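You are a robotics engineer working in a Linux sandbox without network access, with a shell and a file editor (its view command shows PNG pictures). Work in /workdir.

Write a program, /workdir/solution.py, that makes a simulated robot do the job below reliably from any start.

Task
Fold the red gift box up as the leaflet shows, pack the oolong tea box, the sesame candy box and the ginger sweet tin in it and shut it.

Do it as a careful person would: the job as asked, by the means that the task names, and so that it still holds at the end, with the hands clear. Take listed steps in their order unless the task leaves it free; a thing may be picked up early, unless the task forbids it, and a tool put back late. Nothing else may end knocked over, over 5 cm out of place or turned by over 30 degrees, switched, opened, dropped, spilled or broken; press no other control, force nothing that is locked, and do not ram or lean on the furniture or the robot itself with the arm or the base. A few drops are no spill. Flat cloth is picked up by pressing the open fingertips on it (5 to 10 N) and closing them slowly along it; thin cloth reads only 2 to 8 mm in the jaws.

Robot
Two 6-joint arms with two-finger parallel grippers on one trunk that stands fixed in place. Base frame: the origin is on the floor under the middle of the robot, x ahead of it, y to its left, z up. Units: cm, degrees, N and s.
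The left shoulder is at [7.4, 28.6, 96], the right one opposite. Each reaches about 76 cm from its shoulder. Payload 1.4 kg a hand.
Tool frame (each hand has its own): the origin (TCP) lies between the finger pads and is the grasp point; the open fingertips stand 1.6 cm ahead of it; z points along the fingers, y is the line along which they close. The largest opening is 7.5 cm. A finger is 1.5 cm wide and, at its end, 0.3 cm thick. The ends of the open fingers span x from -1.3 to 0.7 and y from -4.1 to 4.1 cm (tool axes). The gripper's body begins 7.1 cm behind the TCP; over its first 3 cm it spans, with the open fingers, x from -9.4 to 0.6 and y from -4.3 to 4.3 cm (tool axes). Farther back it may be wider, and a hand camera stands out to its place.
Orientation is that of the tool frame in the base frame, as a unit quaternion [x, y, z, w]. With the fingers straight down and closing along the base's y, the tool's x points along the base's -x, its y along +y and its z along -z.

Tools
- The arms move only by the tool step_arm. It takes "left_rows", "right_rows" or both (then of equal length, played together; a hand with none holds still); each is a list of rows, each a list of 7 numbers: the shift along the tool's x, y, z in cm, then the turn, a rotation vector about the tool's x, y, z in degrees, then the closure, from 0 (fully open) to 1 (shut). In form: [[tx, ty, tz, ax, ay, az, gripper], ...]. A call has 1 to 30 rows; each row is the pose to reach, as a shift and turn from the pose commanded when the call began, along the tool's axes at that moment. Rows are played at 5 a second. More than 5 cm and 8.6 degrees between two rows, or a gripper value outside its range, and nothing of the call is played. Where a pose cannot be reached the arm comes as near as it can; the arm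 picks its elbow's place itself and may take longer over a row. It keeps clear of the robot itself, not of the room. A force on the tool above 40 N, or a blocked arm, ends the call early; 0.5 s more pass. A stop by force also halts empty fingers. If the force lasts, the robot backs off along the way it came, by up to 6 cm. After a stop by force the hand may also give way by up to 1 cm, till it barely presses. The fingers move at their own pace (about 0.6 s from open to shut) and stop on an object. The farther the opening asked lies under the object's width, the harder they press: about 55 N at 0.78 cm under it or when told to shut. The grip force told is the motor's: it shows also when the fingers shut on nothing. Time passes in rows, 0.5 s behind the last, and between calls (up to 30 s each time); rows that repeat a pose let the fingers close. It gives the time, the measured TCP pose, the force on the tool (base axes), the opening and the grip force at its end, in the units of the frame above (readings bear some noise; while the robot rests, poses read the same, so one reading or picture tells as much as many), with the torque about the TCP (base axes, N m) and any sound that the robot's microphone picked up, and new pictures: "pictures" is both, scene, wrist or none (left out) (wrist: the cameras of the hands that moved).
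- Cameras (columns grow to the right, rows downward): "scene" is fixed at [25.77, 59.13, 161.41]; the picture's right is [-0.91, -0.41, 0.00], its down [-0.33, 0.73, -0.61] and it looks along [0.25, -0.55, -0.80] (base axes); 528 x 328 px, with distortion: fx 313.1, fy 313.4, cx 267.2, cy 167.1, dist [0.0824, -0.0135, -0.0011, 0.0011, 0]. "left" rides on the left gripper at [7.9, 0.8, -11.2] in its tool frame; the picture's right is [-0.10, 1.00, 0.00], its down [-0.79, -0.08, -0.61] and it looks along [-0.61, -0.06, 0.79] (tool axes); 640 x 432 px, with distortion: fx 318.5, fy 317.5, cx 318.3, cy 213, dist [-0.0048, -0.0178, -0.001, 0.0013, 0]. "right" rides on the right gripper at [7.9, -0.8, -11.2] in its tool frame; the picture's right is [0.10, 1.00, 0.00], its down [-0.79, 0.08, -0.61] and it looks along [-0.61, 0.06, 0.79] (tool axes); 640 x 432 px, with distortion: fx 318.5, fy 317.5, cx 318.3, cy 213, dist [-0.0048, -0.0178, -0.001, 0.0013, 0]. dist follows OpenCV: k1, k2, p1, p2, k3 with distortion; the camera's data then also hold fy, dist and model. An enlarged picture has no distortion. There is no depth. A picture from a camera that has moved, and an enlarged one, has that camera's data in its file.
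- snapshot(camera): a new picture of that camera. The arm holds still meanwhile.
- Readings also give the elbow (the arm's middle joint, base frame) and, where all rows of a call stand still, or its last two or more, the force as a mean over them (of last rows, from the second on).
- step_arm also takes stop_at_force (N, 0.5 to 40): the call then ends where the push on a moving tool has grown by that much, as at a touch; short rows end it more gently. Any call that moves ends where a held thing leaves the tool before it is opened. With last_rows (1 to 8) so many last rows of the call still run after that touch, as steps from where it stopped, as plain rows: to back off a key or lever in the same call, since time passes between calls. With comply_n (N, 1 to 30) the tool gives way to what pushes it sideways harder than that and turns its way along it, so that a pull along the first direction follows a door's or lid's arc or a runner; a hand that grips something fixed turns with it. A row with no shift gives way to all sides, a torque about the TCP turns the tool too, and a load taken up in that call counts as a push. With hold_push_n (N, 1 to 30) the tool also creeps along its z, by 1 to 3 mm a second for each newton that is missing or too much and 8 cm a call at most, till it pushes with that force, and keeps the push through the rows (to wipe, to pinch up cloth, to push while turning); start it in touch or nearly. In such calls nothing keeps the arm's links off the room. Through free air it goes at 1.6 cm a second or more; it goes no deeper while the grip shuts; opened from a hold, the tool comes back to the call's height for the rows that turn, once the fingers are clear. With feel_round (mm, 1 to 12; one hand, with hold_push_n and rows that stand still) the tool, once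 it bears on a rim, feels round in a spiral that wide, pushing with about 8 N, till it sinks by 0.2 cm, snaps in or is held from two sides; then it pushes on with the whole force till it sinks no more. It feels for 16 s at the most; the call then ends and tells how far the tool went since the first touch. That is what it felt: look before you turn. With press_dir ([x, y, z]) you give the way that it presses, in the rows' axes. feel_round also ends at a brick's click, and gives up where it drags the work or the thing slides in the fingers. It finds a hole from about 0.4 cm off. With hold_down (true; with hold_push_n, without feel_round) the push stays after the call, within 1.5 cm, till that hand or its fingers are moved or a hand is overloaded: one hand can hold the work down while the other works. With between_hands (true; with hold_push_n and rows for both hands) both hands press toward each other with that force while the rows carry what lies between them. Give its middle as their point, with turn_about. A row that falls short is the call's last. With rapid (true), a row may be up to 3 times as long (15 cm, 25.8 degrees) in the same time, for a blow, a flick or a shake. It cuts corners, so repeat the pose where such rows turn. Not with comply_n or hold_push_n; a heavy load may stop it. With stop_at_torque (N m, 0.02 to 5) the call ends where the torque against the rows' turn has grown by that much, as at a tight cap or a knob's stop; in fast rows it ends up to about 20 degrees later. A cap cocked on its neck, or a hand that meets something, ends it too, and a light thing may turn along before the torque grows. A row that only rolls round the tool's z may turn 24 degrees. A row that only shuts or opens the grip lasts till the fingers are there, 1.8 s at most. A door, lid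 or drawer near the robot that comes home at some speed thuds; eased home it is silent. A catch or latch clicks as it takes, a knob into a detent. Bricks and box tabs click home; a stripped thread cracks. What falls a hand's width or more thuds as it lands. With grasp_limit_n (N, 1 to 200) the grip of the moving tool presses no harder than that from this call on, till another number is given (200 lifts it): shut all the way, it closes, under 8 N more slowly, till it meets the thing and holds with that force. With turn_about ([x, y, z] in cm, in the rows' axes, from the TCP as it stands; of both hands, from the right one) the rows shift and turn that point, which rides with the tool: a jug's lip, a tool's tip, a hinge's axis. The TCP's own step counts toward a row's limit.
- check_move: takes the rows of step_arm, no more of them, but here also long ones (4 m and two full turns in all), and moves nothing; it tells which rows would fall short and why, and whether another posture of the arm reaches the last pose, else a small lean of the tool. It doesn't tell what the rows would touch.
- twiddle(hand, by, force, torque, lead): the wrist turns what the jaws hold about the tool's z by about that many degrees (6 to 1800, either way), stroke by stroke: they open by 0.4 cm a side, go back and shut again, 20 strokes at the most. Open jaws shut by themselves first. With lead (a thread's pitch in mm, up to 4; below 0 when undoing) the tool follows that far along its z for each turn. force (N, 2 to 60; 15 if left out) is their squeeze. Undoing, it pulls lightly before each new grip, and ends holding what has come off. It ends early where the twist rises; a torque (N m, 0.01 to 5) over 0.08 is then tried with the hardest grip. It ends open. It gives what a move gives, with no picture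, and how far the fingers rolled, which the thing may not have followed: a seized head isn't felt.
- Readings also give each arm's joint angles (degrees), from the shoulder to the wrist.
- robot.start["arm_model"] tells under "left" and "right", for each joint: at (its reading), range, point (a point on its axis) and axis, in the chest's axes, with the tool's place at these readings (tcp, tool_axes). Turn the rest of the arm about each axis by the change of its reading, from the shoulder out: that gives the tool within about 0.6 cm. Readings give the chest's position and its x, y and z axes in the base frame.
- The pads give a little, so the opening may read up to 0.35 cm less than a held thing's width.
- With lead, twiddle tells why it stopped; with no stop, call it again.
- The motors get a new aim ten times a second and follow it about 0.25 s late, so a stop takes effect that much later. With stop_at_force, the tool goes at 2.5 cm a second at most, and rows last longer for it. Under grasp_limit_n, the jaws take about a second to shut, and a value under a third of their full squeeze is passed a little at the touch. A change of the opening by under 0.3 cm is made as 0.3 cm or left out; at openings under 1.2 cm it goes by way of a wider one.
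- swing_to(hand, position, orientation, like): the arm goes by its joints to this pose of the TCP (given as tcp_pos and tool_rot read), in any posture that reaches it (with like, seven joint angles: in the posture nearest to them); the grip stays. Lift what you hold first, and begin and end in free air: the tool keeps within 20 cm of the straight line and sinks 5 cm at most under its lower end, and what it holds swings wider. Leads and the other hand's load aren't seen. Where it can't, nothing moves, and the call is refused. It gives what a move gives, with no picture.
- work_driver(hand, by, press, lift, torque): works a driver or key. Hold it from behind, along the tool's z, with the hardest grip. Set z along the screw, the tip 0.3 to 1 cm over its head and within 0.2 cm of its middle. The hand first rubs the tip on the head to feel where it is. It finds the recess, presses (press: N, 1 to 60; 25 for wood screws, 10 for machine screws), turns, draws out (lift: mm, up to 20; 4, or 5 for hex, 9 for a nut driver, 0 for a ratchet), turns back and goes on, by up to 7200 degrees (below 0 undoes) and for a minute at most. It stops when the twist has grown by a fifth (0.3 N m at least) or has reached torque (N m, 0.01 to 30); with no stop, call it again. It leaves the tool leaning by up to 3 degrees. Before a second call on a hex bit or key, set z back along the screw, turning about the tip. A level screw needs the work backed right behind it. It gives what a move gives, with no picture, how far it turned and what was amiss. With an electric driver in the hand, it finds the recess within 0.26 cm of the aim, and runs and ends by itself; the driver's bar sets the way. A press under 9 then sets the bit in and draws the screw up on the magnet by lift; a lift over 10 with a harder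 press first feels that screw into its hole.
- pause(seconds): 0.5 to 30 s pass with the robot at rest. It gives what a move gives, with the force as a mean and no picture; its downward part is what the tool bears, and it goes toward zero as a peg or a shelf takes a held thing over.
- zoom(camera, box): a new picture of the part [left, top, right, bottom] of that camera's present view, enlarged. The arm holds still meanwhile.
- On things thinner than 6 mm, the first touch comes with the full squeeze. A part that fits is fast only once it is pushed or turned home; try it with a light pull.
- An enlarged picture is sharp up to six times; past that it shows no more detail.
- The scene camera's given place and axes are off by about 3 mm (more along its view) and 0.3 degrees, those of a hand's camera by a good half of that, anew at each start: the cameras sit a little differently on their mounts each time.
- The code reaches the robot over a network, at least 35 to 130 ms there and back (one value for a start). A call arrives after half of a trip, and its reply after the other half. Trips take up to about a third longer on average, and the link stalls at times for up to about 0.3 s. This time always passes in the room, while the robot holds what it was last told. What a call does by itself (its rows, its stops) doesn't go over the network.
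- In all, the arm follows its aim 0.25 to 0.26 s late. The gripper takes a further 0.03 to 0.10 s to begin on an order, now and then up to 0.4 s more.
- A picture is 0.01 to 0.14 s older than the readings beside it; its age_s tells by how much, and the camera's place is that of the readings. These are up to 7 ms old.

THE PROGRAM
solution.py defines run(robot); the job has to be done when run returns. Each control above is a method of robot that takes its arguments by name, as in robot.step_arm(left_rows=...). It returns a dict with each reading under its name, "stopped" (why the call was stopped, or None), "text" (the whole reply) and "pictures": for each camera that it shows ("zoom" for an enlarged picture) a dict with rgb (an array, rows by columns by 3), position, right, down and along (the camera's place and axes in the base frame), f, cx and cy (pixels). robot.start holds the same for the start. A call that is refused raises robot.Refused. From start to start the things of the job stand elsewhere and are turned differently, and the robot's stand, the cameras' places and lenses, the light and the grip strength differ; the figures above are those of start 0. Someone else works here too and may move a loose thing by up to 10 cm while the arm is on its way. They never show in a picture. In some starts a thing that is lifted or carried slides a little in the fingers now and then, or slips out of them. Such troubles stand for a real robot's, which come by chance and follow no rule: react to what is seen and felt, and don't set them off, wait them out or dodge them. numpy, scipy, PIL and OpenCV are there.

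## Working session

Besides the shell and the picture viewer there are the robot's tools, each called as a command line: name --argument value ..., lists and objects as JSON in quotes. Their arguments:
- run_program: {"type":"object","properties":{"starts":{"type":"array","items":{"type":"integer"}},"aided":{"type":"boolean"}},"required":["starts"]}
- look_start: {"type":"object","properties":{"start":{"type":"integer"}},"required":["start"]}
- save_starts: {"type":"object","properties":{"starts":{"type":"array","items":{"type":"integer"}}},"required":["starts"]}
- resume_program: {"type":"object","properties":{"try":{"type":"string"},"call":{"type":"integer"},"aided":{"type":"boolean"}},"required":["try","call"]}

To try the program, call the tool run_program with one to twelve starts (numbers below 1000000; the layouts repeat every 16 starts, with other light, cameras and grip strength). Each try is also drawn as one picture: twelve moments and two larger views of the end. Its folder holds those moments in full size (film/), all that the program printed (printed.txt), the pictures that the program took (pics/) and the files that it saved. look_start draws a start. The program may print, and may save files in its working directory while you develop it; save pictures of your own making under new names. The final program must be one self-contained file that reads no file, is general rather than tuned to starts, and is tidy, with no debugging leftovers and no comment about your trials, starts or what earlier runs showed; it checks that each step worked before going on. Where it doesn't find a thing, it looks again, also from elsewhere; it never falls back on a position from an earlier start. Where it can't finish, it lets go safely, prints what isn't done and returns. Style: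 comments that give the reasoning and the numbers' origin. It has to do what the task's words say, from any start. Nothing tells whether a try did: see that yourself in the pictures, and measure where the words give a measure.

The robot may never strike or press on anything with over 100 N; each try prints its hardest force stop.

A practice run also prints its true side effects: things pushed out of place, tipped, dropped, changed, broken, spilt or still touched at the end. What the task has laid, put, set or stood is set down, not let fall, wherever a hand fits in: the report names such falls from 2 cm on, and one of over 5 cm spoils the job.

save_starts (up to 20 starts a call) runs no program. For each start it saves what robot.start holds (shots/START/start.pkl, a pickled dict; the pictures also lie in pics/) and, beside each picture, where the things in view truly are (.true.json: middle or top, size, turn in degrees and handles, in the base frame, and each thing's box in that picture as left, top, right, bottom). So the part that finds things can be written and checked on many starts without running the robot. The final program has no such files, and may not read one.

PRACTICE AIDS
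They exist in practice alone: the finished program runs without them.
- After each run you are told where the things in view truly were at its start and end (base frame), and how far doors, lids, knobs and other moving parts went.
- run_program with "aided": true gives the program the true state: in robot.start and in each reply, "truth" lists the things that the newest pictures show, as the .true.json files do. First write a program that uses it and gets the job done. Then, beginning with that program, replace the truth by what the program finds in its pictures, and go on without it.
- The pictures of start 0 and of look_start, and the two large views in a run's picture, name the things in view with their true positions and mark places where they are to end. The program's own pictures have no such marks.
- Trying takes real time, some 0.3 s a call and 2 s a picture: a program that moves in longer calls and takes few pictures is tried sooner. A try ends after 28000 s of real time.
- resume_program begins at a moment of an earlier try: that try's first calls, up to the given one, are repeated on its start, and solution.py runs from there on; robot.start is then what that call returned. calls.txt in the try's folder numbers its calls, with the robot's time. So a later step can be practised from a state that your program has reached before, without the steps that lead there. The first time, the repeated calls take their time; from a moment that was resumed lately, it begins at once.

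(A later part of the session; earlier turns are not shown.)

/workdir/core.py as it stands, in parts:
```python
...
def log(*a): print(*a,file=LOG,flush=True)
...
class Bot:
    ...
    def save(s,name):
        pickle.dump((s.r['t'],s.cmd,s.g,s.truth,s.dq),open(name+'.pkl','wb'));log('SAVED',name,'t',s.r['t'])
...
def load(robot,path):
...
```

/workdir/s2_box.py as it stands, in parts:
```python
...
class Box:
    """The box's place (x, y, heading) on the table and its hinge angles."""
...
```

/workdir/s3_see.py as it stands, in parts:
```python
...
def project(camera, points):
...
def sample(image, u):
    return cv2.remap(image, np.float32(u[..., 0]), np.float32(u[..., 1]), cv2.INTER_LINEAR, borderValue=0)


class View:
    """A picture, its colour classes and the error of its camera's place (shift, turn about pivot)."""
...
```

```bash
cd /workdir; cat mk.sh lg.sh last.sh; ls shots/15 shots/15/pics; cat shots/15/pics/*scene*.true.json | head -c 5000
```

```text
#!/bin/bash
cat arm0.py core.py vis.py "$@" > solution.py
python3 -m py_compile solution.py
#!/bin/bash
# log of the last run, with the call numbers of the saved moments
R=${1:-$(/workdir/last.sh)}; echo $R; cut -c1-${W:-170} $R/log.txt | head -${N:-70}
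grep SAVED $R/log.txt | while read a n b t; do awk -v t=$t -v n=$n '$2<=t+.25{k=$1} END{printf "%s=call %s; ",n,k}' $R/calls.txt; done; date +%T
#!/bin/bash
R=$(ls -d /workdir/runs/* | sort -t/ -k4 -n | tail -1); echo $R
shots/15:
pics
start.pkl

shots/15/pics:
000_left.json
000_left.png
000_left.true.json
000_right.json
000_right.png
000_right.true.json
000_scene.json
000_scene.png
000_scene.true.json
{"time_s": 0.0, "things": [{"name": "red gift box", "centre": [48.7, 10.7, 74.1], "size": [20.6, 12.8, 0.3], "yaw": 4.0, "tilt": 0, "foot_top_z": [74.0, 74.3], "box": [250, 172, 314, 207]}, {"name": "oolong tea box", "centre": [50.7, -26.3, 75.5], "size": [11.5, 4.6, 2.2], "yaw": 30.0, "tilt": 0, "foot_top_z": [74.4, 76.6], "box": [274, 106, 305, 123]}, {"name": "red gift box inside", "top": [48.7, 11.1, 74.3], "size": [16.2, 10.1], "yaw": 4.0}, {"name": "sesame candy box", "centre": [46.9, -19.7, 75.3], "size": [10.0, 4.4, 1.8], "yaw": 30.0, "tilt": 0, "foot_top_z": [74.4, 76.2], "box": [284, 119, 311, 135]}, {"name": "ginger sweet tin", "centre": [43.0, -12.9, 75.3], "size": [5.0, 5.0, 1.8], "yaw": 30.0, "tilt": 0, "foot_top_z": [74.4, 76.2], "box": [299, 133, 313, 145]}, {"name": "red gift box left wall top", "centre": [31.3, 9.5, 74.1], "moves": "turns", "axis": [-0.07, 1.0, 0.0], "pivot": [31.6, 9.5, 74.1], "now": 0.0, "shut_open": [90.0, 0.0], "box": [334, 178, 339, 209]}, {"name": "red gift box left outer wall", "centre": [35.0, 9.7, 74.1], "moves": "turns", "axis": [-0.07, 1.0, 0.0], "pivot": [38.4, 10.0, 74.1], "now": 0.0, "shut_open": [90.0, 0.0], "box": [314, 176, 336, 210]}, {"name": "red gift box left inner wall", "centre": [27.6, 9.2, 74.1], "handles": [[25.1, 9.0, 74.1]], "moves": "turns", "axis": [-0.07, 1.0, 0.0], "pivot": [31.0, 9.4, 74.1], "now": 0.0, "shut_open":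 [90.0, 0.0], "box": [336, 178, 361, 210]}, {"name": "red gift box left back ear", "centre": [35.2, 19.4, 74.1], "handles": [[32.9, 18.9, 74.1]], "moves": "turns", "axis": [-0.07, 1.0, 0.0], "pivot": [38.1, 19.8, 74.1], "now": 0.0, "shut_open": [90.0, 0.0], "box": [314, 208, 334, 226]}, {"name": "red gift box left front ear", "centre": [36.6, 0.1, 74.1], "handles": [[34.2, 0.4, 74.1]], "moves": "turns", "axis": [-0.07, 1.0, 0.0], "pivot": [39.5, 0.1, 74.1], "now": -0.0, "shut_open": [90.0, 0.0], "box": [313, 161, 331, 177]}, {"name": "red gift box left lid wing", "centre": [35.6, 29.3, 74.1], "handles": [[33.0, 30.5, 74.1]], "moves": "turns", "axis": [-0.07, 1.0, 0.0], "pivot": [38.2, 29.3, 74.1], "now": 0.0, "shut_open": [90.0, 0.0], "box": [311, 226, 333, 264]}, {"name": "red gift box back wall", "centre": [48.0, 20.5, 74.1], "moves": "turns", "axis": [1.0, 0.07, 0.0], "pivot": [48.3, 17.1, 74.1], "now": -0.0, "shut_open": [90.0, 0.0], "box": [248, 202, 314, 226]}, {"name": "red gift box front wall", "centre": [49.4, 1.0, 74.1], "moves": "turns", "axis": [-1.0, -0.07, 0.0], "pivot": [49.2, 4.3, 74.1], "now": 0.0, "shut_open": [90.0, 0.0], "box": [255, 157, 314, 176]}, {"name": "red gift box lid", "centre": [47.3, 30.1, 74.1], "moves": "turns", "axis": [1.0, 0.07, 0.0], "pivot": [47.8, 23.9, 74.1], "now": 0.0, "shut_open": [90.0, 0.0], "box": [245, 221, 312, 266]}, {"name": "red gift box right outer wall", "centre": [62.4, 11.7, 74.1], "moves": "turns", "axis": [0.07, -1.0, 0.0], "pivot": [59.0, 11.5, 74.1], "now": 0.0, "shut_open": [90.0, 0.0], "box": [229, 170, 254, 202]}, {"name": "red gift box right back ear", "centre": [60.9, 21.3, 74.1], "handles": [[63.2, 21.0, 74.1]], "moves": "turns", "axis": [0.07, -1.0, 0.0], "pivot": [58.0, 21.3, 74.1], "now": 0.0, "shut_open":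 [90.0, 0.0], "box": [230, 201, 250, 220]}]}
```

```bash
cd /workdir && grep -n "def \|truth" core.py | head -80; sed -n '/def sync/,/^    def /p' core.py; sed -n '/^def load/,/^def /p' core.py; cat fake.py
```

```text
5:def log(*a): print(*a,file=LOG,flush=True)
6:def rot(axis,deg):
9:def rv(R): return np.degrees(Rot.from_matrix(R).as_rotvec())
10:def vr(v): return rot(v,np.linalg.norm(v)) if np.any(v) else np.eye(3)
11:def sin(a):return np.sin(np.radians(a))
12:def cos(a):return np.cos(np.radians(a))
13:def V(*a):return np.array(a,float)
16:def ori(az,tilt,xaz):return rot((sin(az),-cos(az),0),tilt)@RZ(xaz-180)@DOWN
17:def fing(R,d,g=0):return V(0,-np.sign(R[:,1]@d)*(3.75*(1-g)+.05),1.6)
21:    def __init__(s,start,h):
26:    def fk(s,q,full=False):
33:    def ik(s,p,R,q0,it=40):
43:    def solve(s,p,R):
50:    def spheres(s,q,g):
63:def gap(S,T):return (np.linalg.norm(S[:,None,:3]-T[None,:,:3],axis=2)-S[:,None,3]-T[None,:,3]).min()
64:def bodygap(S):
67:def panel_gap(F,S,skip=()):
78:    def __init__(s,p,R,g=None,F=None,raw=False):s.p,s.R,s.g,s.F,s.raw=np.array(p,float),R,g,F,raw;s.on=TIP
80:    def __init__(s,robot):
81:        s.rb=robot; s.r=robot.start; s.cmd={};s.g={};s.last={};s.truth={};s.dq={h:np.zeros(6) for h in SIDES};s.trim={h:np.zeros(6) for h in SIDES};s.box=Box([0,0,0]);s.dry=type(robot).__name__=='Fake';s.tray=None
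85:    def q(s,h): return np.array(s.r[h+'_joint angles'])[Arm.J]
86:    def note(s,r):
87:        for t in r.get('truth',[]) or []:s.truth[t['name'].replace('red gift box ','')]=dict(t,t=s.r['t'])
88:    def sync(s):
91:        if 'sesame candy box' in s.truth and s.truth['sesame candy box']['centre'][2]>75.25:t=s.truth['sesame candy box'];s.tray=V(*t['centre'][:2],t['yaw'])
92:        b=s.truth['red gift box'];s.box=Box([*b['centre'][:2],b['yaw']],{k:s.truth[k]['now'] for k in HINGES if k in s.truth});return s.box
93:    def read(s,h): return np.array(s.r[h+'_tcp_pos']),Rot.from_quat(s.r[h+'_tool_rot']).as_matrix()
94:    def pose(s,h):
97:    def jac(s,h):
99:    def tip(s,h,off=TIP):
101:    def force(s,h): return s.box.R.T@s.r[h+'_force']
102:    def at(s,tip,R,g=None,off=TIP,F=None):
104:    def aim(s,h,w):
112:    def rows(s,h,goals,v,w):
119:    def go(s,left=None,right=None,v=3.,w=8.,tag='',**kw):
154:        pickle.dump((s.r['t'],s.cmd,s.g,s.truth,s.dq,s.trim),STATES);STATES.flush()
159:    def do(s,h,*goals,**kw):return s.go(**{h:list(goals)},**kw)
160:    def track(s,h,*goals,gain=.7,along=None,**kw):
167:    def relax(s,h):s.trim[h]=np.zeros(6)
168:    def path(s,h,goal):
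174:    def room(s,h,q,g,other):
179:    def travel(s,h,goal,want=2.5):
185:        def dense(Q):return [u+(v-u)*t for u,v in zip(Q,Q[1:]) for n in[int(np.abs(v-u).max()/4)+1] for t in np.arange(1,n+1)/n]
186:        def score(Q,floor):
192:        def raised(q,dz,back):p,R=a.fk(q);return np.clip(a.ik(p+[0,0,dz]-back*R[:,2],R,q,8)[0],lo,hi)
201:    def fly(s,**goals):
203:    def fly2(s,**goals):return s.go(**{h:s.path(h,w) for h,w in goals.items()})
204:    def park(s,*hands,z=96):s.fly(**{h:Goal([32,38 if h=='left' else -30,z],DOWN) for h in hands})
205:    def wait(s,t):
207:    def snap(s,cam):
209:    def look(s,h,pic=None,show=None,tag=''):
214:        s.db.append(dict(pic=pic,h=h,r={k:x for k,x in s.r.items() if k not in('pictures','truth')},truth=dict(s.truth),tag=tag))
217:    def zoom(s,P,half):
221:    def A(s,*k):return [round(s.box.ang[x] if s.dry else s.truth[x]['now']) for x in k]
222:    def guess(s,d):
224:    def ang(s,tag=''):
225:        b=s.truth['red gift box'];t=s.r['t']
226:        log('   BOX',tag,t,b['centre'],b['yaw'],b.get('tilt'),' '.join('%s%s=%.0f'%('' if x['t']>=t-.6 else '~',k.replace('left ','L').replace('right ','R').replace(' wall','').replace(' ',''),x['now']) for k,x in s.truth.items() if 'now' in x and abs(x['now'])>1.5))
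227:    def save(s,name):
228:        pickle.dump((s.r['t'],s.cmd,s.g,s.truth,s.dq),open(name+'.pkl','wb'));log('SAVED',name,'t',s.r['t'])
229:    def dump(s):pickle.dump(s.db,open('db.pkl','wb'))
230:def load(robot,path):
237:        b.truth={**tr,**b.truth};b.sync();log('resume',t,b.r['t']);return b
238:    t,b.cmd,b.g,tr,b.dq=pickle.load(open('/workdir/runs/'+path+'.pkl','rb'));b.truth={**tr,**b.truth};b.sync();log('resume',t,b.r['t']);return b
240:def natural(h,xy):
242:def drag(b,goal,edge=20,N=6,mu=.45,G=None):
259:        def wp(h,xy,z,F=None):
263:        def F(h,k):
    def sync(s):
        if s.dry and getattr(s,'synced',0):return s.box
        s.synced=1
        if 'sesame candy box' in s.truth and s.truth['sesame candy box']['centre'][2]>75.25:t=s.truth['sesame candy box'];s.tray=V(*t['centre'][:2],t['yaw'])
        b=s.truth['red gift box'];s.box=Box([*b['centre'][:2],b['yaw']],{k:s.truth[k]['now'] for k in HINGES if k in s.truth});return s.box
    def read(s,h): return np.array(s.r[h+'_tcp_pos']),Rot.from_quat(s.r[h+'_tool_rot']).as_matrix()
def load(robot,path):
    b=Bot(robot)
    if '/' not in path:
        f=open('/workdir/runs/'+path+'/states.pkl','rb')
        while f.peek(1):
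            x=pickle.load(f)
            if x[0]<b.r['t']+.05:t,b.cmd,b.g,tr,b.dq,b.trim=x
        b.truth={**tr,**b.truth};b.sync();log('resume',t,b.r['t']);return b
    t,b.cmd,b.g,tr,b.dq=pickle.load(open('/workdir/runs/'+path+'.pkl','rb'));b.truth={**tr,**b.truth};b.sync();log('resume',t,b.r['t']);return b
BASE={'left':V(6,30),'right':V(6,-30)}
def natural(h,xy):
"""kinematics-only dry run of solution.py: python3 fake.py START"""
import json,runpy
from pl import *
class Refused(Exception):pass
class Fake:
    Refused=Refused
    def __init__(s,n):
        s.start=pickle.load(open(f'/workdir/shots/{n}/start.pkl','rb'));T=s.T={}
        for c in('scene','left','right'):
            for t in json.load(open(f'/workdir/shots/{n}/pics/000_{c}.true.json'))['things']:T[t['name']]=t
        for k in HINGES:T.setdefault('red gift box '+k,{'name':'red gift box '+k,'now':0})
        s.start['truth']=list(T.values());s.r=dict(s.start);s.cmd={};s.q={};s.g={};s.n=0;s.told=set()
        if os.environ.get('FROM'):
            t,cmd,g,tr,err=pickle.load(open('/workdir/runs/'+os.environ['FROM']+'.pkl','rb'));s.T={v['name']:v for v in tr.values()};s.start['truth']=list(s.T.values())
            for h in ARM:s.start.update({h+'_tcp_pos':list(cmd[h][0]),h+'_tool_rot':list(Rot.from_matrix(cmd[h][1]).as_quat()),h+'_joint angles':list(np.insert(ARM[h].solve(*cmd[h])[0],2,0))})
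            s.r=dict(s.start);s.start=dict(s.start);del s.start['arm_model']
        for h in ARM:s.cmd[h]=(np.array(s.r[h+'_tcp_pos']),Rot.from_quat(s.r[h+'_tool_rot']).as_matrix());s.q[h]=np.array(s.r[h+'_joint angles'])[Arm.J];s.g[h]=0
    def place(s,p):s.T['red gift box'].update(centre=[p[0],p[1],74.1],yaw=p[2])
    def step_arm(s,left_rows=None,right_rows=None,**kw):
        rows={h:x for h,x in(('left',left_rows),('right',right_rows)) if x};c0=dict(s.cmd);w=[99,99,(9,'')];el=lim=99;s.n+=1
        for i in range(len(list(rows.values())[0])):
            for h in rows:
                r=np.array(rows[h][i]);p,R=c0[h];new=(p+R@r[:3],R@vr(r[3:6]))
                if np.linalg.norm(new[0]-s.cmd[h][0])>5 or np.linalg.norm(rv(new[1].T@s.cmd[h][1]))>8.6:print('ROW TOO LONG',s.n)
                s.cmd[h]=new;s.g[h]=r[6];s.q[h]=ARM[h].ik(*new,s.q[h])[0]
            el=min([el]+[s.q[h][2] for h in rows]);lim=min([lim]+[np.minimum(s.q[h]-ARM[h].rng[:,0],ARM[h].rng[:,1]-s.q[h]).min() for h in rows])
            S={h:ARM[h].spheres(s.q[h],s.g[h]) for h in ARM}
            w=[min(w[0],gap(S['left'],S['right'])),min([w[1]]+[bodygap(S[h]) for h in rows]),min([w[2]]+[panel_gap(s.bot.box,S[h][np.r_[4:10,14:len(S[h])]],getattr(s.bot,'skip',())) for h in rows if s.bot.last[h].F is None]+[panel_gap(s.bot.box,S[h][33:]) for h in rows])]
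        if el<14 or lim<4 or w[0]<1 or w[1]<.3 or w[2][0]<-.3+.9*('tuck' in w[2][1] or 'lid' in w[2][1]):
            f=sys._getframe(1)
            while f.f_code.co_name in('go','do','fly','park','track','travel','fly2'):f=f.f_back
            if f.f_lineno not in s.told:print('call',s.n,list(rows),'elbow %.0f lim %.0f arms %.1f body %.1f'%(el,lim,*w[:2]),'%.1f %s'%w[2],open('/workdir/solution.py').readlines()[f.f_lineno-1].strip()[:70]);s.told.add(f.f_lineno)
        s.r=dict(s.r,t=s.r['t']+1,text='',stopped=None)
        for h in ARM:s.r.update({h+'_tcp_pos':list(s.cmd[h][0]),h+'_tool_rot':list(Rot.from_matrix(s.cmd[h][1]).as_quat()),h+'_joint angles':list(np.insert(s.q[h],2,0)),h+'_width':7.5*(1-s.g[h])})
        return s.r
    def pause(s,seconds):return s.r
    def snapshot(s,camera):return {'pictures':s.start['pictures'],'truth':s.start['truth']}
    def zoom(s,camera,box):return {'pictures':{'zoom':s.start['pictures'][camera]},'truth':s.start['truth']}
os.makedirs('/tmp/fk',exist_ok=True);os.chdir('/tmp/fk')
runpy.run_path('/workdir/solution.py')['run'](Fake(int(sys.argv[1])))
print(''.join(l[:130].rstrip()+'\n' for l in open('log.txt') if 'UNREACH' in l)[:700],'dry run ok')
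```

```bash
cd /workdir && python3 -c "
import pickle
s=pickle.load(open('shots/15/start.pkl','rb'))
for k,v in s.items():
    if k=='pictures':
        for c,p in v.items(): print(c,{kk:(vv if kk!='rgb' else vv.shape) for kk,vv in p.items()})
    elif k=='arm_model': print(k, list(v))
    else: print(k, str(v)[:300])
"; ls runs/073_start15; head -30 runs/073_start15/calls.txt; cat top2.py
```

```text
stopped None
text t: 0.0
left_tcp_pos: [31.49, 10.92, 98.51]
left_tool_rot: [0.002, 1.0, -0.002, -0.001]
left_force: [0.5, 0.3, -0.1]
left_torque: [0.01, 0.01, 0.0]
left_width: 7.49
left_gripper_force: 0.1
left_joint angles: [32.5, 18.3, 0.0, 82.1, 79.6, 89.8, 32.3]
left_elbow: [14.7, 24.51, 121.09]
right_tcp_pos: [2
t 0.0
left_tcp_pos [31.49, 10.92, 98.51]
left_tool_rot [0.002, 1.0, -0.002, -0.001]
left_force [0.5, 0.3, -0.1]
left_torque [0.01, 0.01, 0.0]
left_width 7.49
left_gripper_force 0.1
left_joint angles [32.5, 18.3, 0.0, 82.1, 79.6, 89.8, 32.3]
left_elbow [14.7, 24.51, 121.09]
right_tcp_pos [24.31, -47.79, 100.63]
right_tool_rot [0.001, 1.0, -0.005, -0.001]
right_force [-0.5, 0.7, 0.0]
right_torque [0.0, 0.02, -0.01]
right_width 7.49
right_gripper_force 0.1
right_joint angles [-37.8, 3.5, 0.0, 95.0, 81.2, 90.6, -37.7]
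right_elbow [8.9, -32.2, 122.4]
chest position [0.01, 0.0, 95.99]
chest axes [[1.0, 0.0, 0.0], [0.0, 1.0, 0.0], [0.0, 0.0, 1.0]]
scene {'position': array([ 44.1 ,  71.35, 155.29]), 'right': array([-0.987 , -0.1609,  0.    ]), 'down': array([-0.1216,  0.7458, -0.655 ]), 'along': array([ 0.1054, -0.6464, -0.7557]), 'f': 301.4, 'cx': 267.2, 'cy': 167.1, 'fy': 301.7, 'dist': array([ 0.0824, -0.0135, -0.0011,  0.0011,  0.    ]), 'model': 'radial', 'age_s': 0.068, 'rgb': (328, 528, 3)}
right {'position': array([ 16.51, -48.4 , 111.91]), 'right': array([-0.0942,  0.9955, -0.0098]), 'down': array([0.7886, 0.0806, 0.6096]), 'along': array([ 0.6077,  0.0496, -0.7926]), 'f': 318.5, 'cx': 318.3, 'cy': 213.0, 'fy': 317.5, 'dist': array([-0.0048, -0.0178, -0.001 ,  0.0013,  0.    ]), 'model': 'radial', 'age_s': 0.026, 'rgb': (432, 640, 3)}
left {'position': array([ 23.56,  11.78, 109.86]), 'right': array([ 0.1024,  0.9948, -0.0024]), 'down': array([ 0.7876, -0.0796,  0.611 ]), 'along': array([ 0.6076, -0.0644, -0.7916]), 'f': 318.5, 'cx': 318.3, 'cy': 213.0, 'fy': 317.5, 'dist': array([-0.0048, -0.0178, -0.001 ,  0.0013,  0.    ]), 'model': 'radial', 'age_s': 0.036, 'rgb': (432, 640, 3)}
arm_model ['left', 'right']
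calls.txt
film
film.png
in.pkl
log.txt
pics
pressed.pkl
printed.txt
solution.py
states.pkl
vee.pkl
1 3.1 s step_arm
2 5.7 s step_arm
3 5.7 s snapshot
4 9.9 s step_arm
5 11.5 s step_arm
6 12.7 s step_arm
7 14.2 s step_arm
8 14.3 s snapshot
9 15.3 s step_arm
10 16.9 s step_arm
11 17.6 s step_arm
12 19.2 s step_arm
13 19.2 s snapshot
14 21.6 s step_arm
15 25.1 s step_arm
16 25.1 s snapshot
17 28.9 s step_arm
18 31.9 s step_arm
19 32.0 s snapshot
20 32.1 s snapshot
21 33.5 s step_arm
22 35.7 s step_arm
23 38.3 s step_arm
24 38.3 s snapshot
25 42.4 s step_arm
26 42.4 s snapshot
27 44.5 s step_arm
28 45.4 s step_arm
29 46.4 s step_arm
30 47.4 s step_arm
from pl import *
out=[]
for n in map(int,sys.argv[1:]):
    c=pickle.load(open(f'shots/{n}/start.pkl','rb'))['pictures']['scene'];k=2.6
    X,Y=np.meshgrid(np.arange(110,5,-1/k),np.arange(60,-70,-1/k),indexing='ij');u=project(c,np.stack([X,Y,X*0+74],-1))
    im=np.ascontiguousarray(sample(c['rgb'],u)[...,::-1])
    for x in range(10,110,10):
        for y in range(-60,60,10):cv2.circle(im,(int((60-y)*k),int((110-x)*k)),1+(y==0 or x==70),(255,255,0),-1)
    cv2.putText(im,str(n),(3,15),0,.6,(0,255,0),2);out.append(im)
cv2.imwrite('v.png',np.vstack([np.hstack(out[i:i+4]) for i in range(0,len(out),4)]))
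```

```bash
cd /workdir && cat mos.py; python3 mos.py 3 528 shots/{0,1,2,3,4,5,6,7,8}/pics/000_scene.png
```

```text
import sys,glob
from PIL import Image,ImageDraw
# usage: mos.py cols width files...
c=int(sys.argv[1]);w=int(sys.argv[2]);F=sys.argv[3:]
h=int(w*.66);W=Image.new('RGB',(w*c,h*((len(F)+c-1)//c)))
for i,f in enumerate(F):
    im=Image.open(f);im=im.resize((w,int(im.size[1]*w/im.size[0])),Image.LANCZOS);ImageDraw.Draw(im).text((3,3),f.split('/')[-1][:-4],fill=(0,255,255))
    W.paste(im,(w*(i%c),h*(i//c)))
W.save('v.png')
```

View /workdir/v.png

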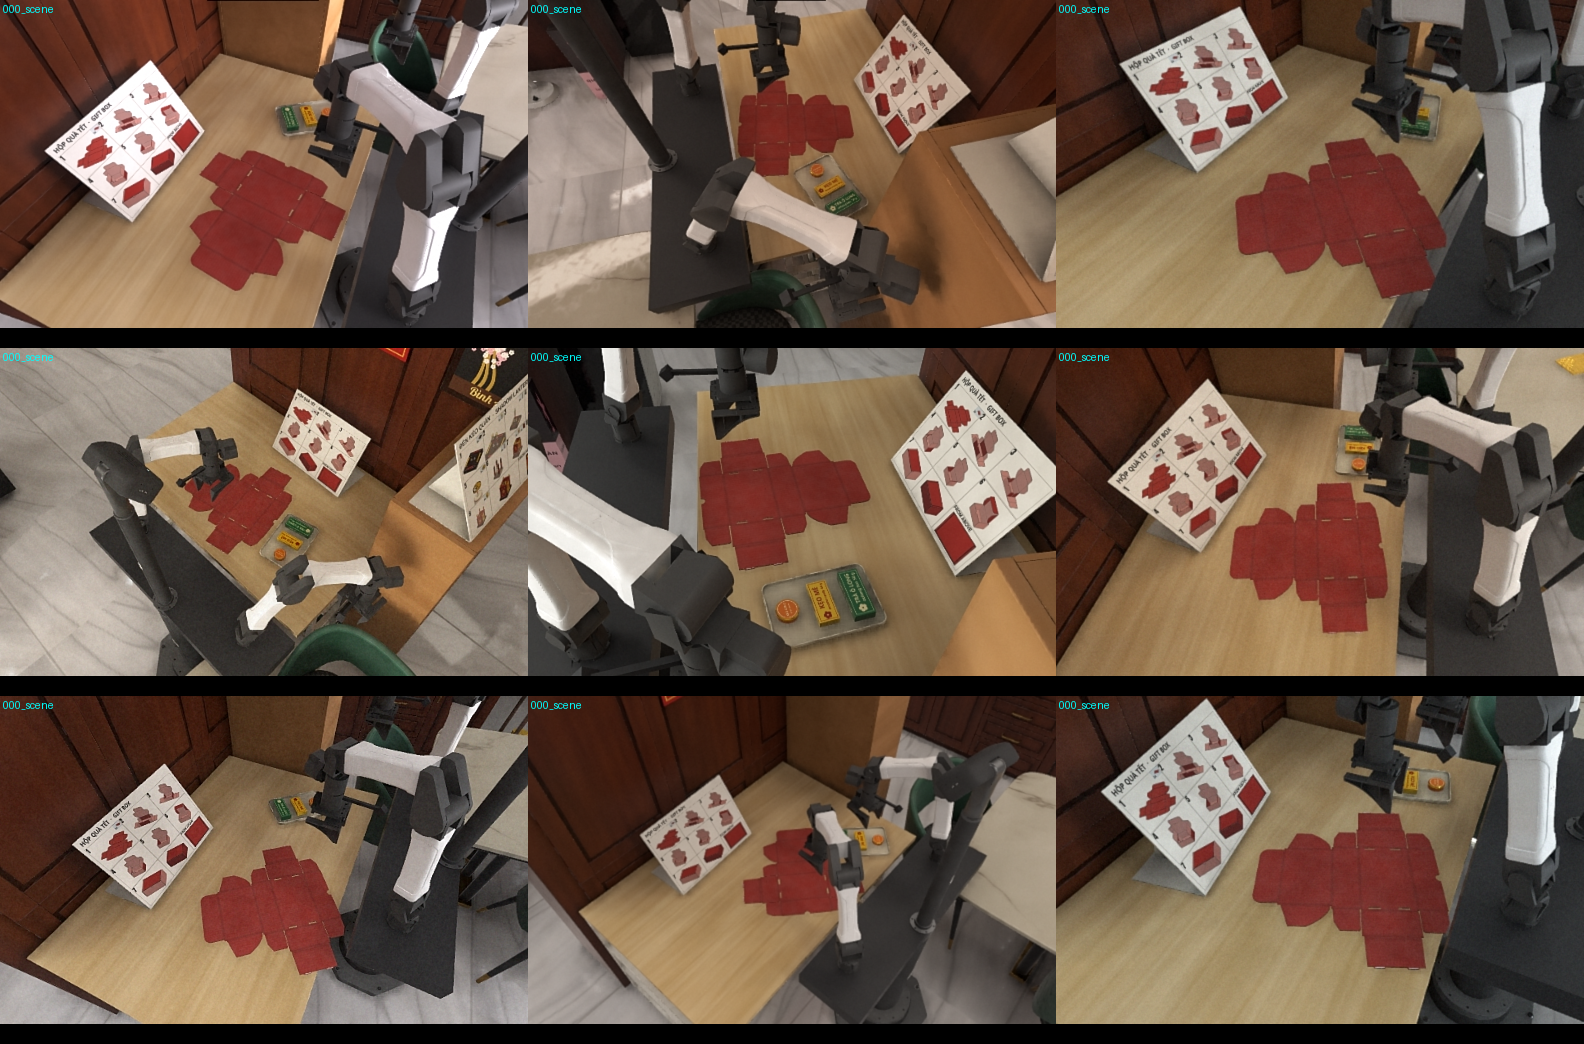

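```bash
cd /workdir && df -h . | tail -1; ls runs/073_start15/pics | head -8; ls runs/073_start15/pics | tail -3; tail -3 runs/073_start15/calls.txt; cat runs/073_start15/pics/$(ls runs/073_start15/pics | grep json | tail -1); cat > mk.sh <<'E'
#!/bin/bash
# ./mk.sh [dev-settings]   final form, or with the practice appendix
cd /workdir
cat s1_geo.py s2_box.py s3_see.py s4_bot.py s5_fold.py s6_pack.py s7_run.py > lib.py
if [ $# -gt 0 ]; then (cat lib.py; echo; echo "$*"; cat dev.py) > solution.py; else cp lib.py solution.py; fi
python3 -m py_compile solution.py
E
mkdir -p old/lib2 && cp arm0.py core.py vis.py f[1-5].py pl.py fake.py old/lib2/; touch s6_pack.py s7_run.py; cat s1_geo.py s2_box.py s3_see.py s4_bot.py s5_fold.py > lib.py
cat > c1.py <<'E'
from lib import *
import pickle,json
np.set_printoptions(precision=2,suppress=True,linewidth=200)
for n in range(16):
    s=pickle.load(open(f'shots/{n}/start.pkl','rb'));T={}
    for c in('scene','left','right'):
        for t in json.load(open(f'shots/{n}/pics/000_{c}.true.json'))['things']:T[t['name']]=t
    b=T['red gift box'];B=Box([*b['centre'][:2],b['yaw']])
    out=[]
    for c in ('scene','left'):
        p=s['pictures'][c];im=p['rgb'].astype(np.float32)+4
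        X,Y=np.meshgrid(np.arange(35,68,1.),np.arange(-5,50,1.));P=np.stack([X,Y,X*0+74],-1)
        col=sample(im,project(p,P)).reshape(-1,3);col=col[col.min(1)>8]
        rg,gb=np.log(col[:,0]/col[:,1]),np.log(col[:,1]/col[:,2])
        w=(rg<.55)&(gb>.2);r=rg>.7
        out+=[np.median(rg[w]),np.median(gb[w]),np.median(col[w,1]),np.median(rg[r]),np.median(gb[r]),np.median(col[r,0])]
    g=np.median(s['pictures']['left']['rgb'][395:425,230:400].reshape(-1,3)+4.,0)
    print(n,np.array(out),np.log(g[:2]/g[1:]),[T[k]['size'] for k in('oolong tea box','sesame candy box','ginger sweet tin') if k in T] if n<0 else '', [k for k in T if 'red gift' not in k and k not in('oolong tea box','sesame candy box','ginger sweet tin')])
E
python3 c1.py; python3 - <<'E'
import json,glob
S={}
for f in glob.glob('/workdir/shots/*/pics/*.true.json'):
    for t in json.load(open(f))['things']:
        if 'size' in t:S.setdefault(t['name'],set()).add(tuple(t['size']))
print(S)
E
```

```text
/dev/vda        252G  2.7G   79G   4% /
633_left.json
633_left.png
639_scene.json
639_scene.png
642_scene.json
642_scene.png
644_scene.json
644_scene.png
685_scene.png
687_scene.json
687_scene.png
629 1035.2 s snapshot
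630 1040.2 s step_arm
631 1040.3 s snapshot
{"position": [44.1, 71.35, 155.29], "right": [-0.987, -0.1609, 0.0], "down": [-0.1216, 0.7458, -0.655], "along": [0.1054, -0.6464, -0.7557], "f": 301.4, "cx": 267.2, "cy": 167.1, "fy": 301.7, "dist": [0.0824, -0.0135, -0.0011, 0.0011, 0], "model": "radial", "age_s": 0.075}0 [  0.22   0.31 139.2    0.97   0.09 130.69   0.21   0.34 156.93   0.97   0.17 137.59] [0.06 0.03]  ['gift tray']
1 [  0.28   0.39 115.93   1.01   0.2  117.11   0.25   0.4  130.57   1.     0.22 134.69] [0.09 0.11]  []
2 [  0.17   0.33 129.     0.9    0.11 117.89   0.15   0.3  148.68   0.9    0.11 132.56] [0.   0.02]  ['gift tray']
3 [  0.22   0.37 123.45   0.96   0.2  131.91   0.22   0.39 130.53   0.96   0.21 140.29] [0.07 0.11]  ['gift tray']
4 [  0.2    0.36 125.44   0.92   0.15 115.65   0.19   0.38 131.1    0.94   0.17 116.24] [0.04 0.06]  []
5 [  0.22   0.38 140.87   0.95   0.18 133.5    0.22   0.4  128.85   0.97   0.2  117.92] [0.06 0.09]  ['gift tray']
6 [  0.2    0.31 129.7    0.91   0.11 134.45   0.22   0.34 104.39   0.96   0.13 113.03] [0.04 0.02]  []
7 [  0.21   0.37 134.42   0.94   0.15 123.44   0.18   0.32 133.2    0.93   0.13 116.33] [0.04 0.02]  ['gift tray']
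8 [  0.14   0.3  135.73   0.87   0.09 122.45   0.11   0.26 131.93   0.86   0.07 113.78] [-0.04 -0.04]  ['gift tray']
9 [  0.17   0.39 128.34   0.91   0.18 123.17   0.17   0.37 140.19   0.9    0.18 135.55] [0.02 0.07]  ['gift tray']
10 [  0.2    0.4  145.7    0.95   0.2  140.08   0.2    0.38 154.54   0.94   0.18 151.  ] [0.06 0.08]  ['gift tray']
11 [  0.22   0.39 145.86   0.97   0.17 143.2    0.19   0.29 173.53   0.94   0.13 152.04] [0.04 0.04]  ['gift tray']
12 [  0.17   0.38 143.48   0.92   0.18 126.     0.23   0.39 133.88   0.98   0.21 127.61] [0.07 0.09]  []
13 [  0.18   0.33 164.41   0.91   0.12 156.87   0.17   0.31 144.65   0.92   0.12 133.06] [0.02 0.02]  ['gift tray']
14 [  0.26   0.41 122.02   1.01   0.22 115.28   0.23   0.35 136.66   0.97   0.14 129.87] [0.04 0.03]  ['gift tray']
15 [  0.22   0.37 136.45   0.95   0.16 130.04   0.2    0.35 131.03   0.94   0.15 122.02] [0.04 0.04]  []
{'red gift box': {(20.6, 12.8, 0.3)}, 'oolong tea box': {(11.5, 4.6, 2.2)}, 'red gift box inside': {(16.2, 10.1)}, 'sesame candy box': {(10.0, 4.4, 1.8)}, 'ginger sweet tin': {(5.0, 5.0, 1.8)}, 'gift tray': {(16.0, 24.0, 1.4)}}
```

```bash
cd /workdir && cat > c2.py <<'E'
from lib import *
import pickle,json
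import PIL.Image as I
np.set_printoptions(precision=2,suppress=True,linewidth=200)
crops=[];sc=np.zeros((500,700,3),np.uint8)+255
for n in range(16):
    s=pickle.load(open(f'shots/{n}/start.pkl','rb'))
    for c in('right','left'):
        T={t['name']:t for t in json.load(open(f'shots/{n}/pics/000_{c}.true.json'))['things']}
        ks=[k for k in('oolong tea box','sesame candy box','ginger sweet tin') if k in T]
        if len(ks)<3:continue
        bx=np.array([T[k]['box'] for k in ks]);l,t=np.maximum(bx[:,:2].min(0)-25,0);r,bo=bx[:,2:].max(0)+25
        p=s['pictures'][c];v=View(p);im=p['rgb'][t:bo,l:r]
        crops.append(cv2.resize(im,(390,int(390*im.shape[0]/im.shape[1])),interpolation=cv2.INTER_CUBIC)[:300])
        x=np.clip((v.rg[t:bo,l:r]+1.5)*200,0,699).astype(int);y=np.clip((2.2-v.gb[t:bo,l:r])*200,0,499).astype(int)
        sc[y,x]=im
for a in np.arange(-1.5,2,.5):cv2.line(sc,(int((a+1.5)*200),0),(int((a+1.5)*200),500),(200,200,200));cv2.putText(sc,str(a),(int((a+1.5)*200),495),0,.4,(0,0,0))
for a in np.arange(0,2.2,.5):cv2.line(sc,(0,int((2.2-a)*200)),(700,int((2.2-a)*200)),(200,200,200));cv2.putText(sc,str(a),(2,int((2.2-a)*200)),0,.4,(0,0,0))
W=I.new('RGB',(1480,600));W.paste(I.fromarray(sc),(780,0))
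for i,c in enumerate(crops[:4]):W.paste(I.fromarray(c),(390*(i%2),300*(i//2)))
W.save('v.png');print(len(crops))
E
python3 c2.py
```

```text
Traceback (most recent call last):
  File "/workdir/c2.py", line 12, in <module>
    bx=np.array([T[k]['box'] for k in ks]);l,t=np.maximum(bx[:,:2].min(0)-25,0);r,bo=bx[:,2:].max(0)+25
                 ~~~~^^^^^^^
KeyError: 'box'
```

View /workdir/v.png

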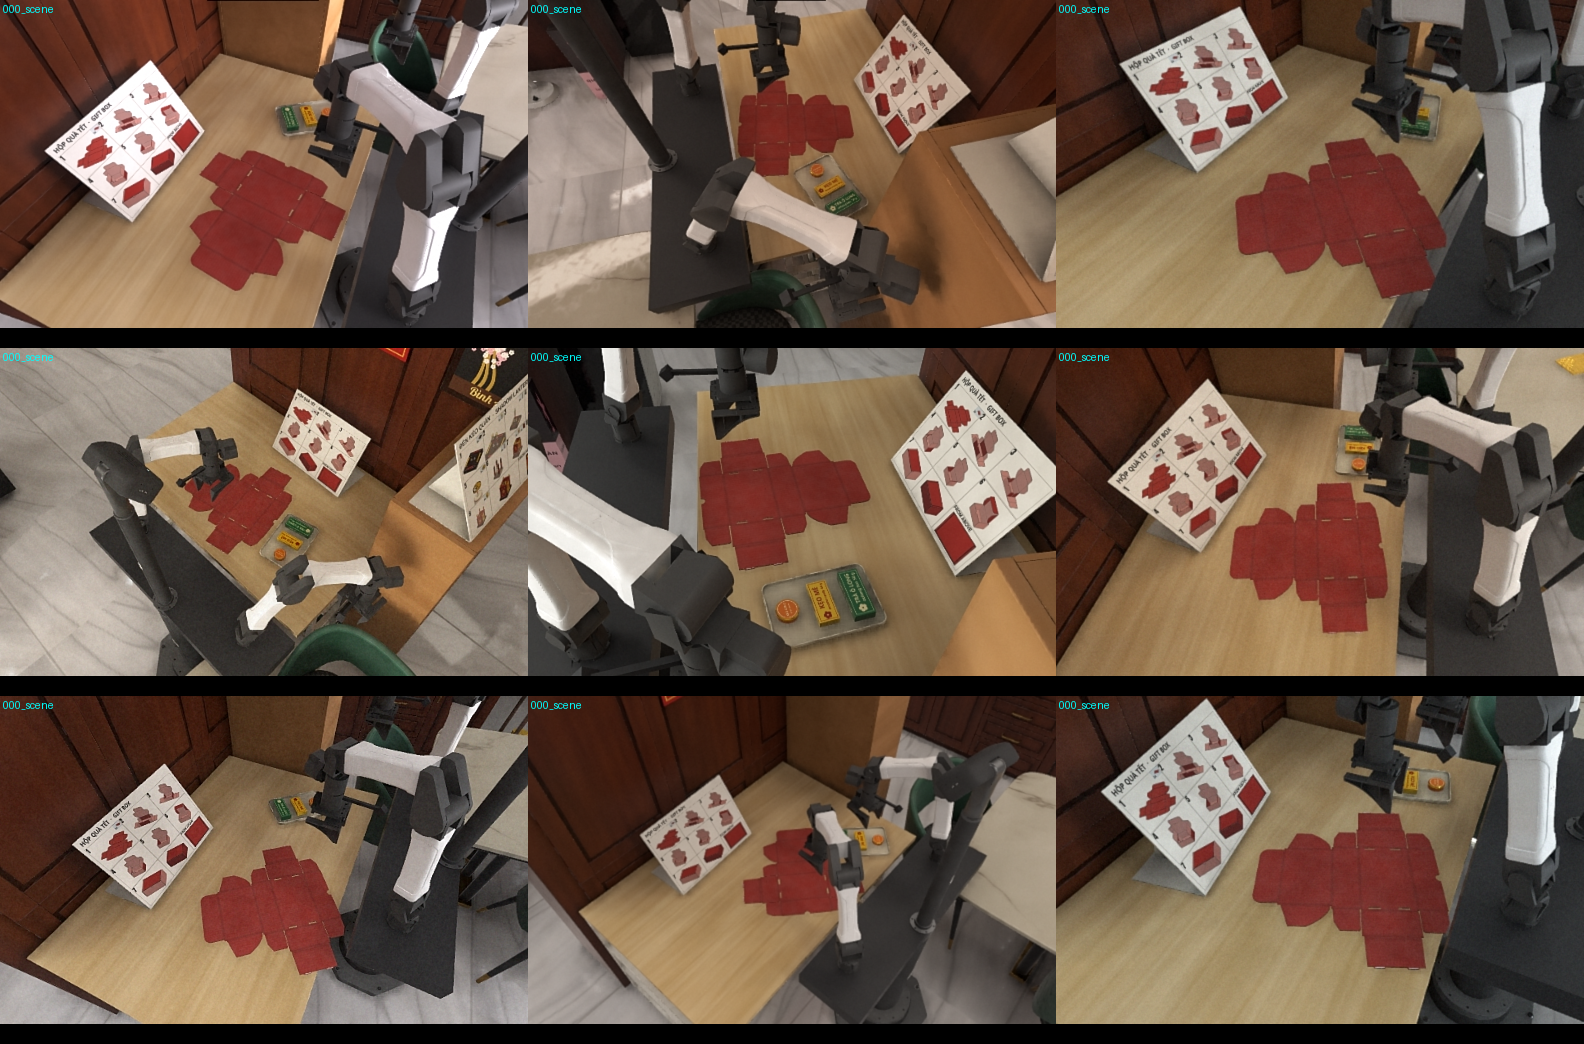

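```bash
cd /workdir && sed -i "s/ if k in T\]$/ if k in T and 'box' in T[k]]/" c2.py && python3 c2.py
```

```text
24
```

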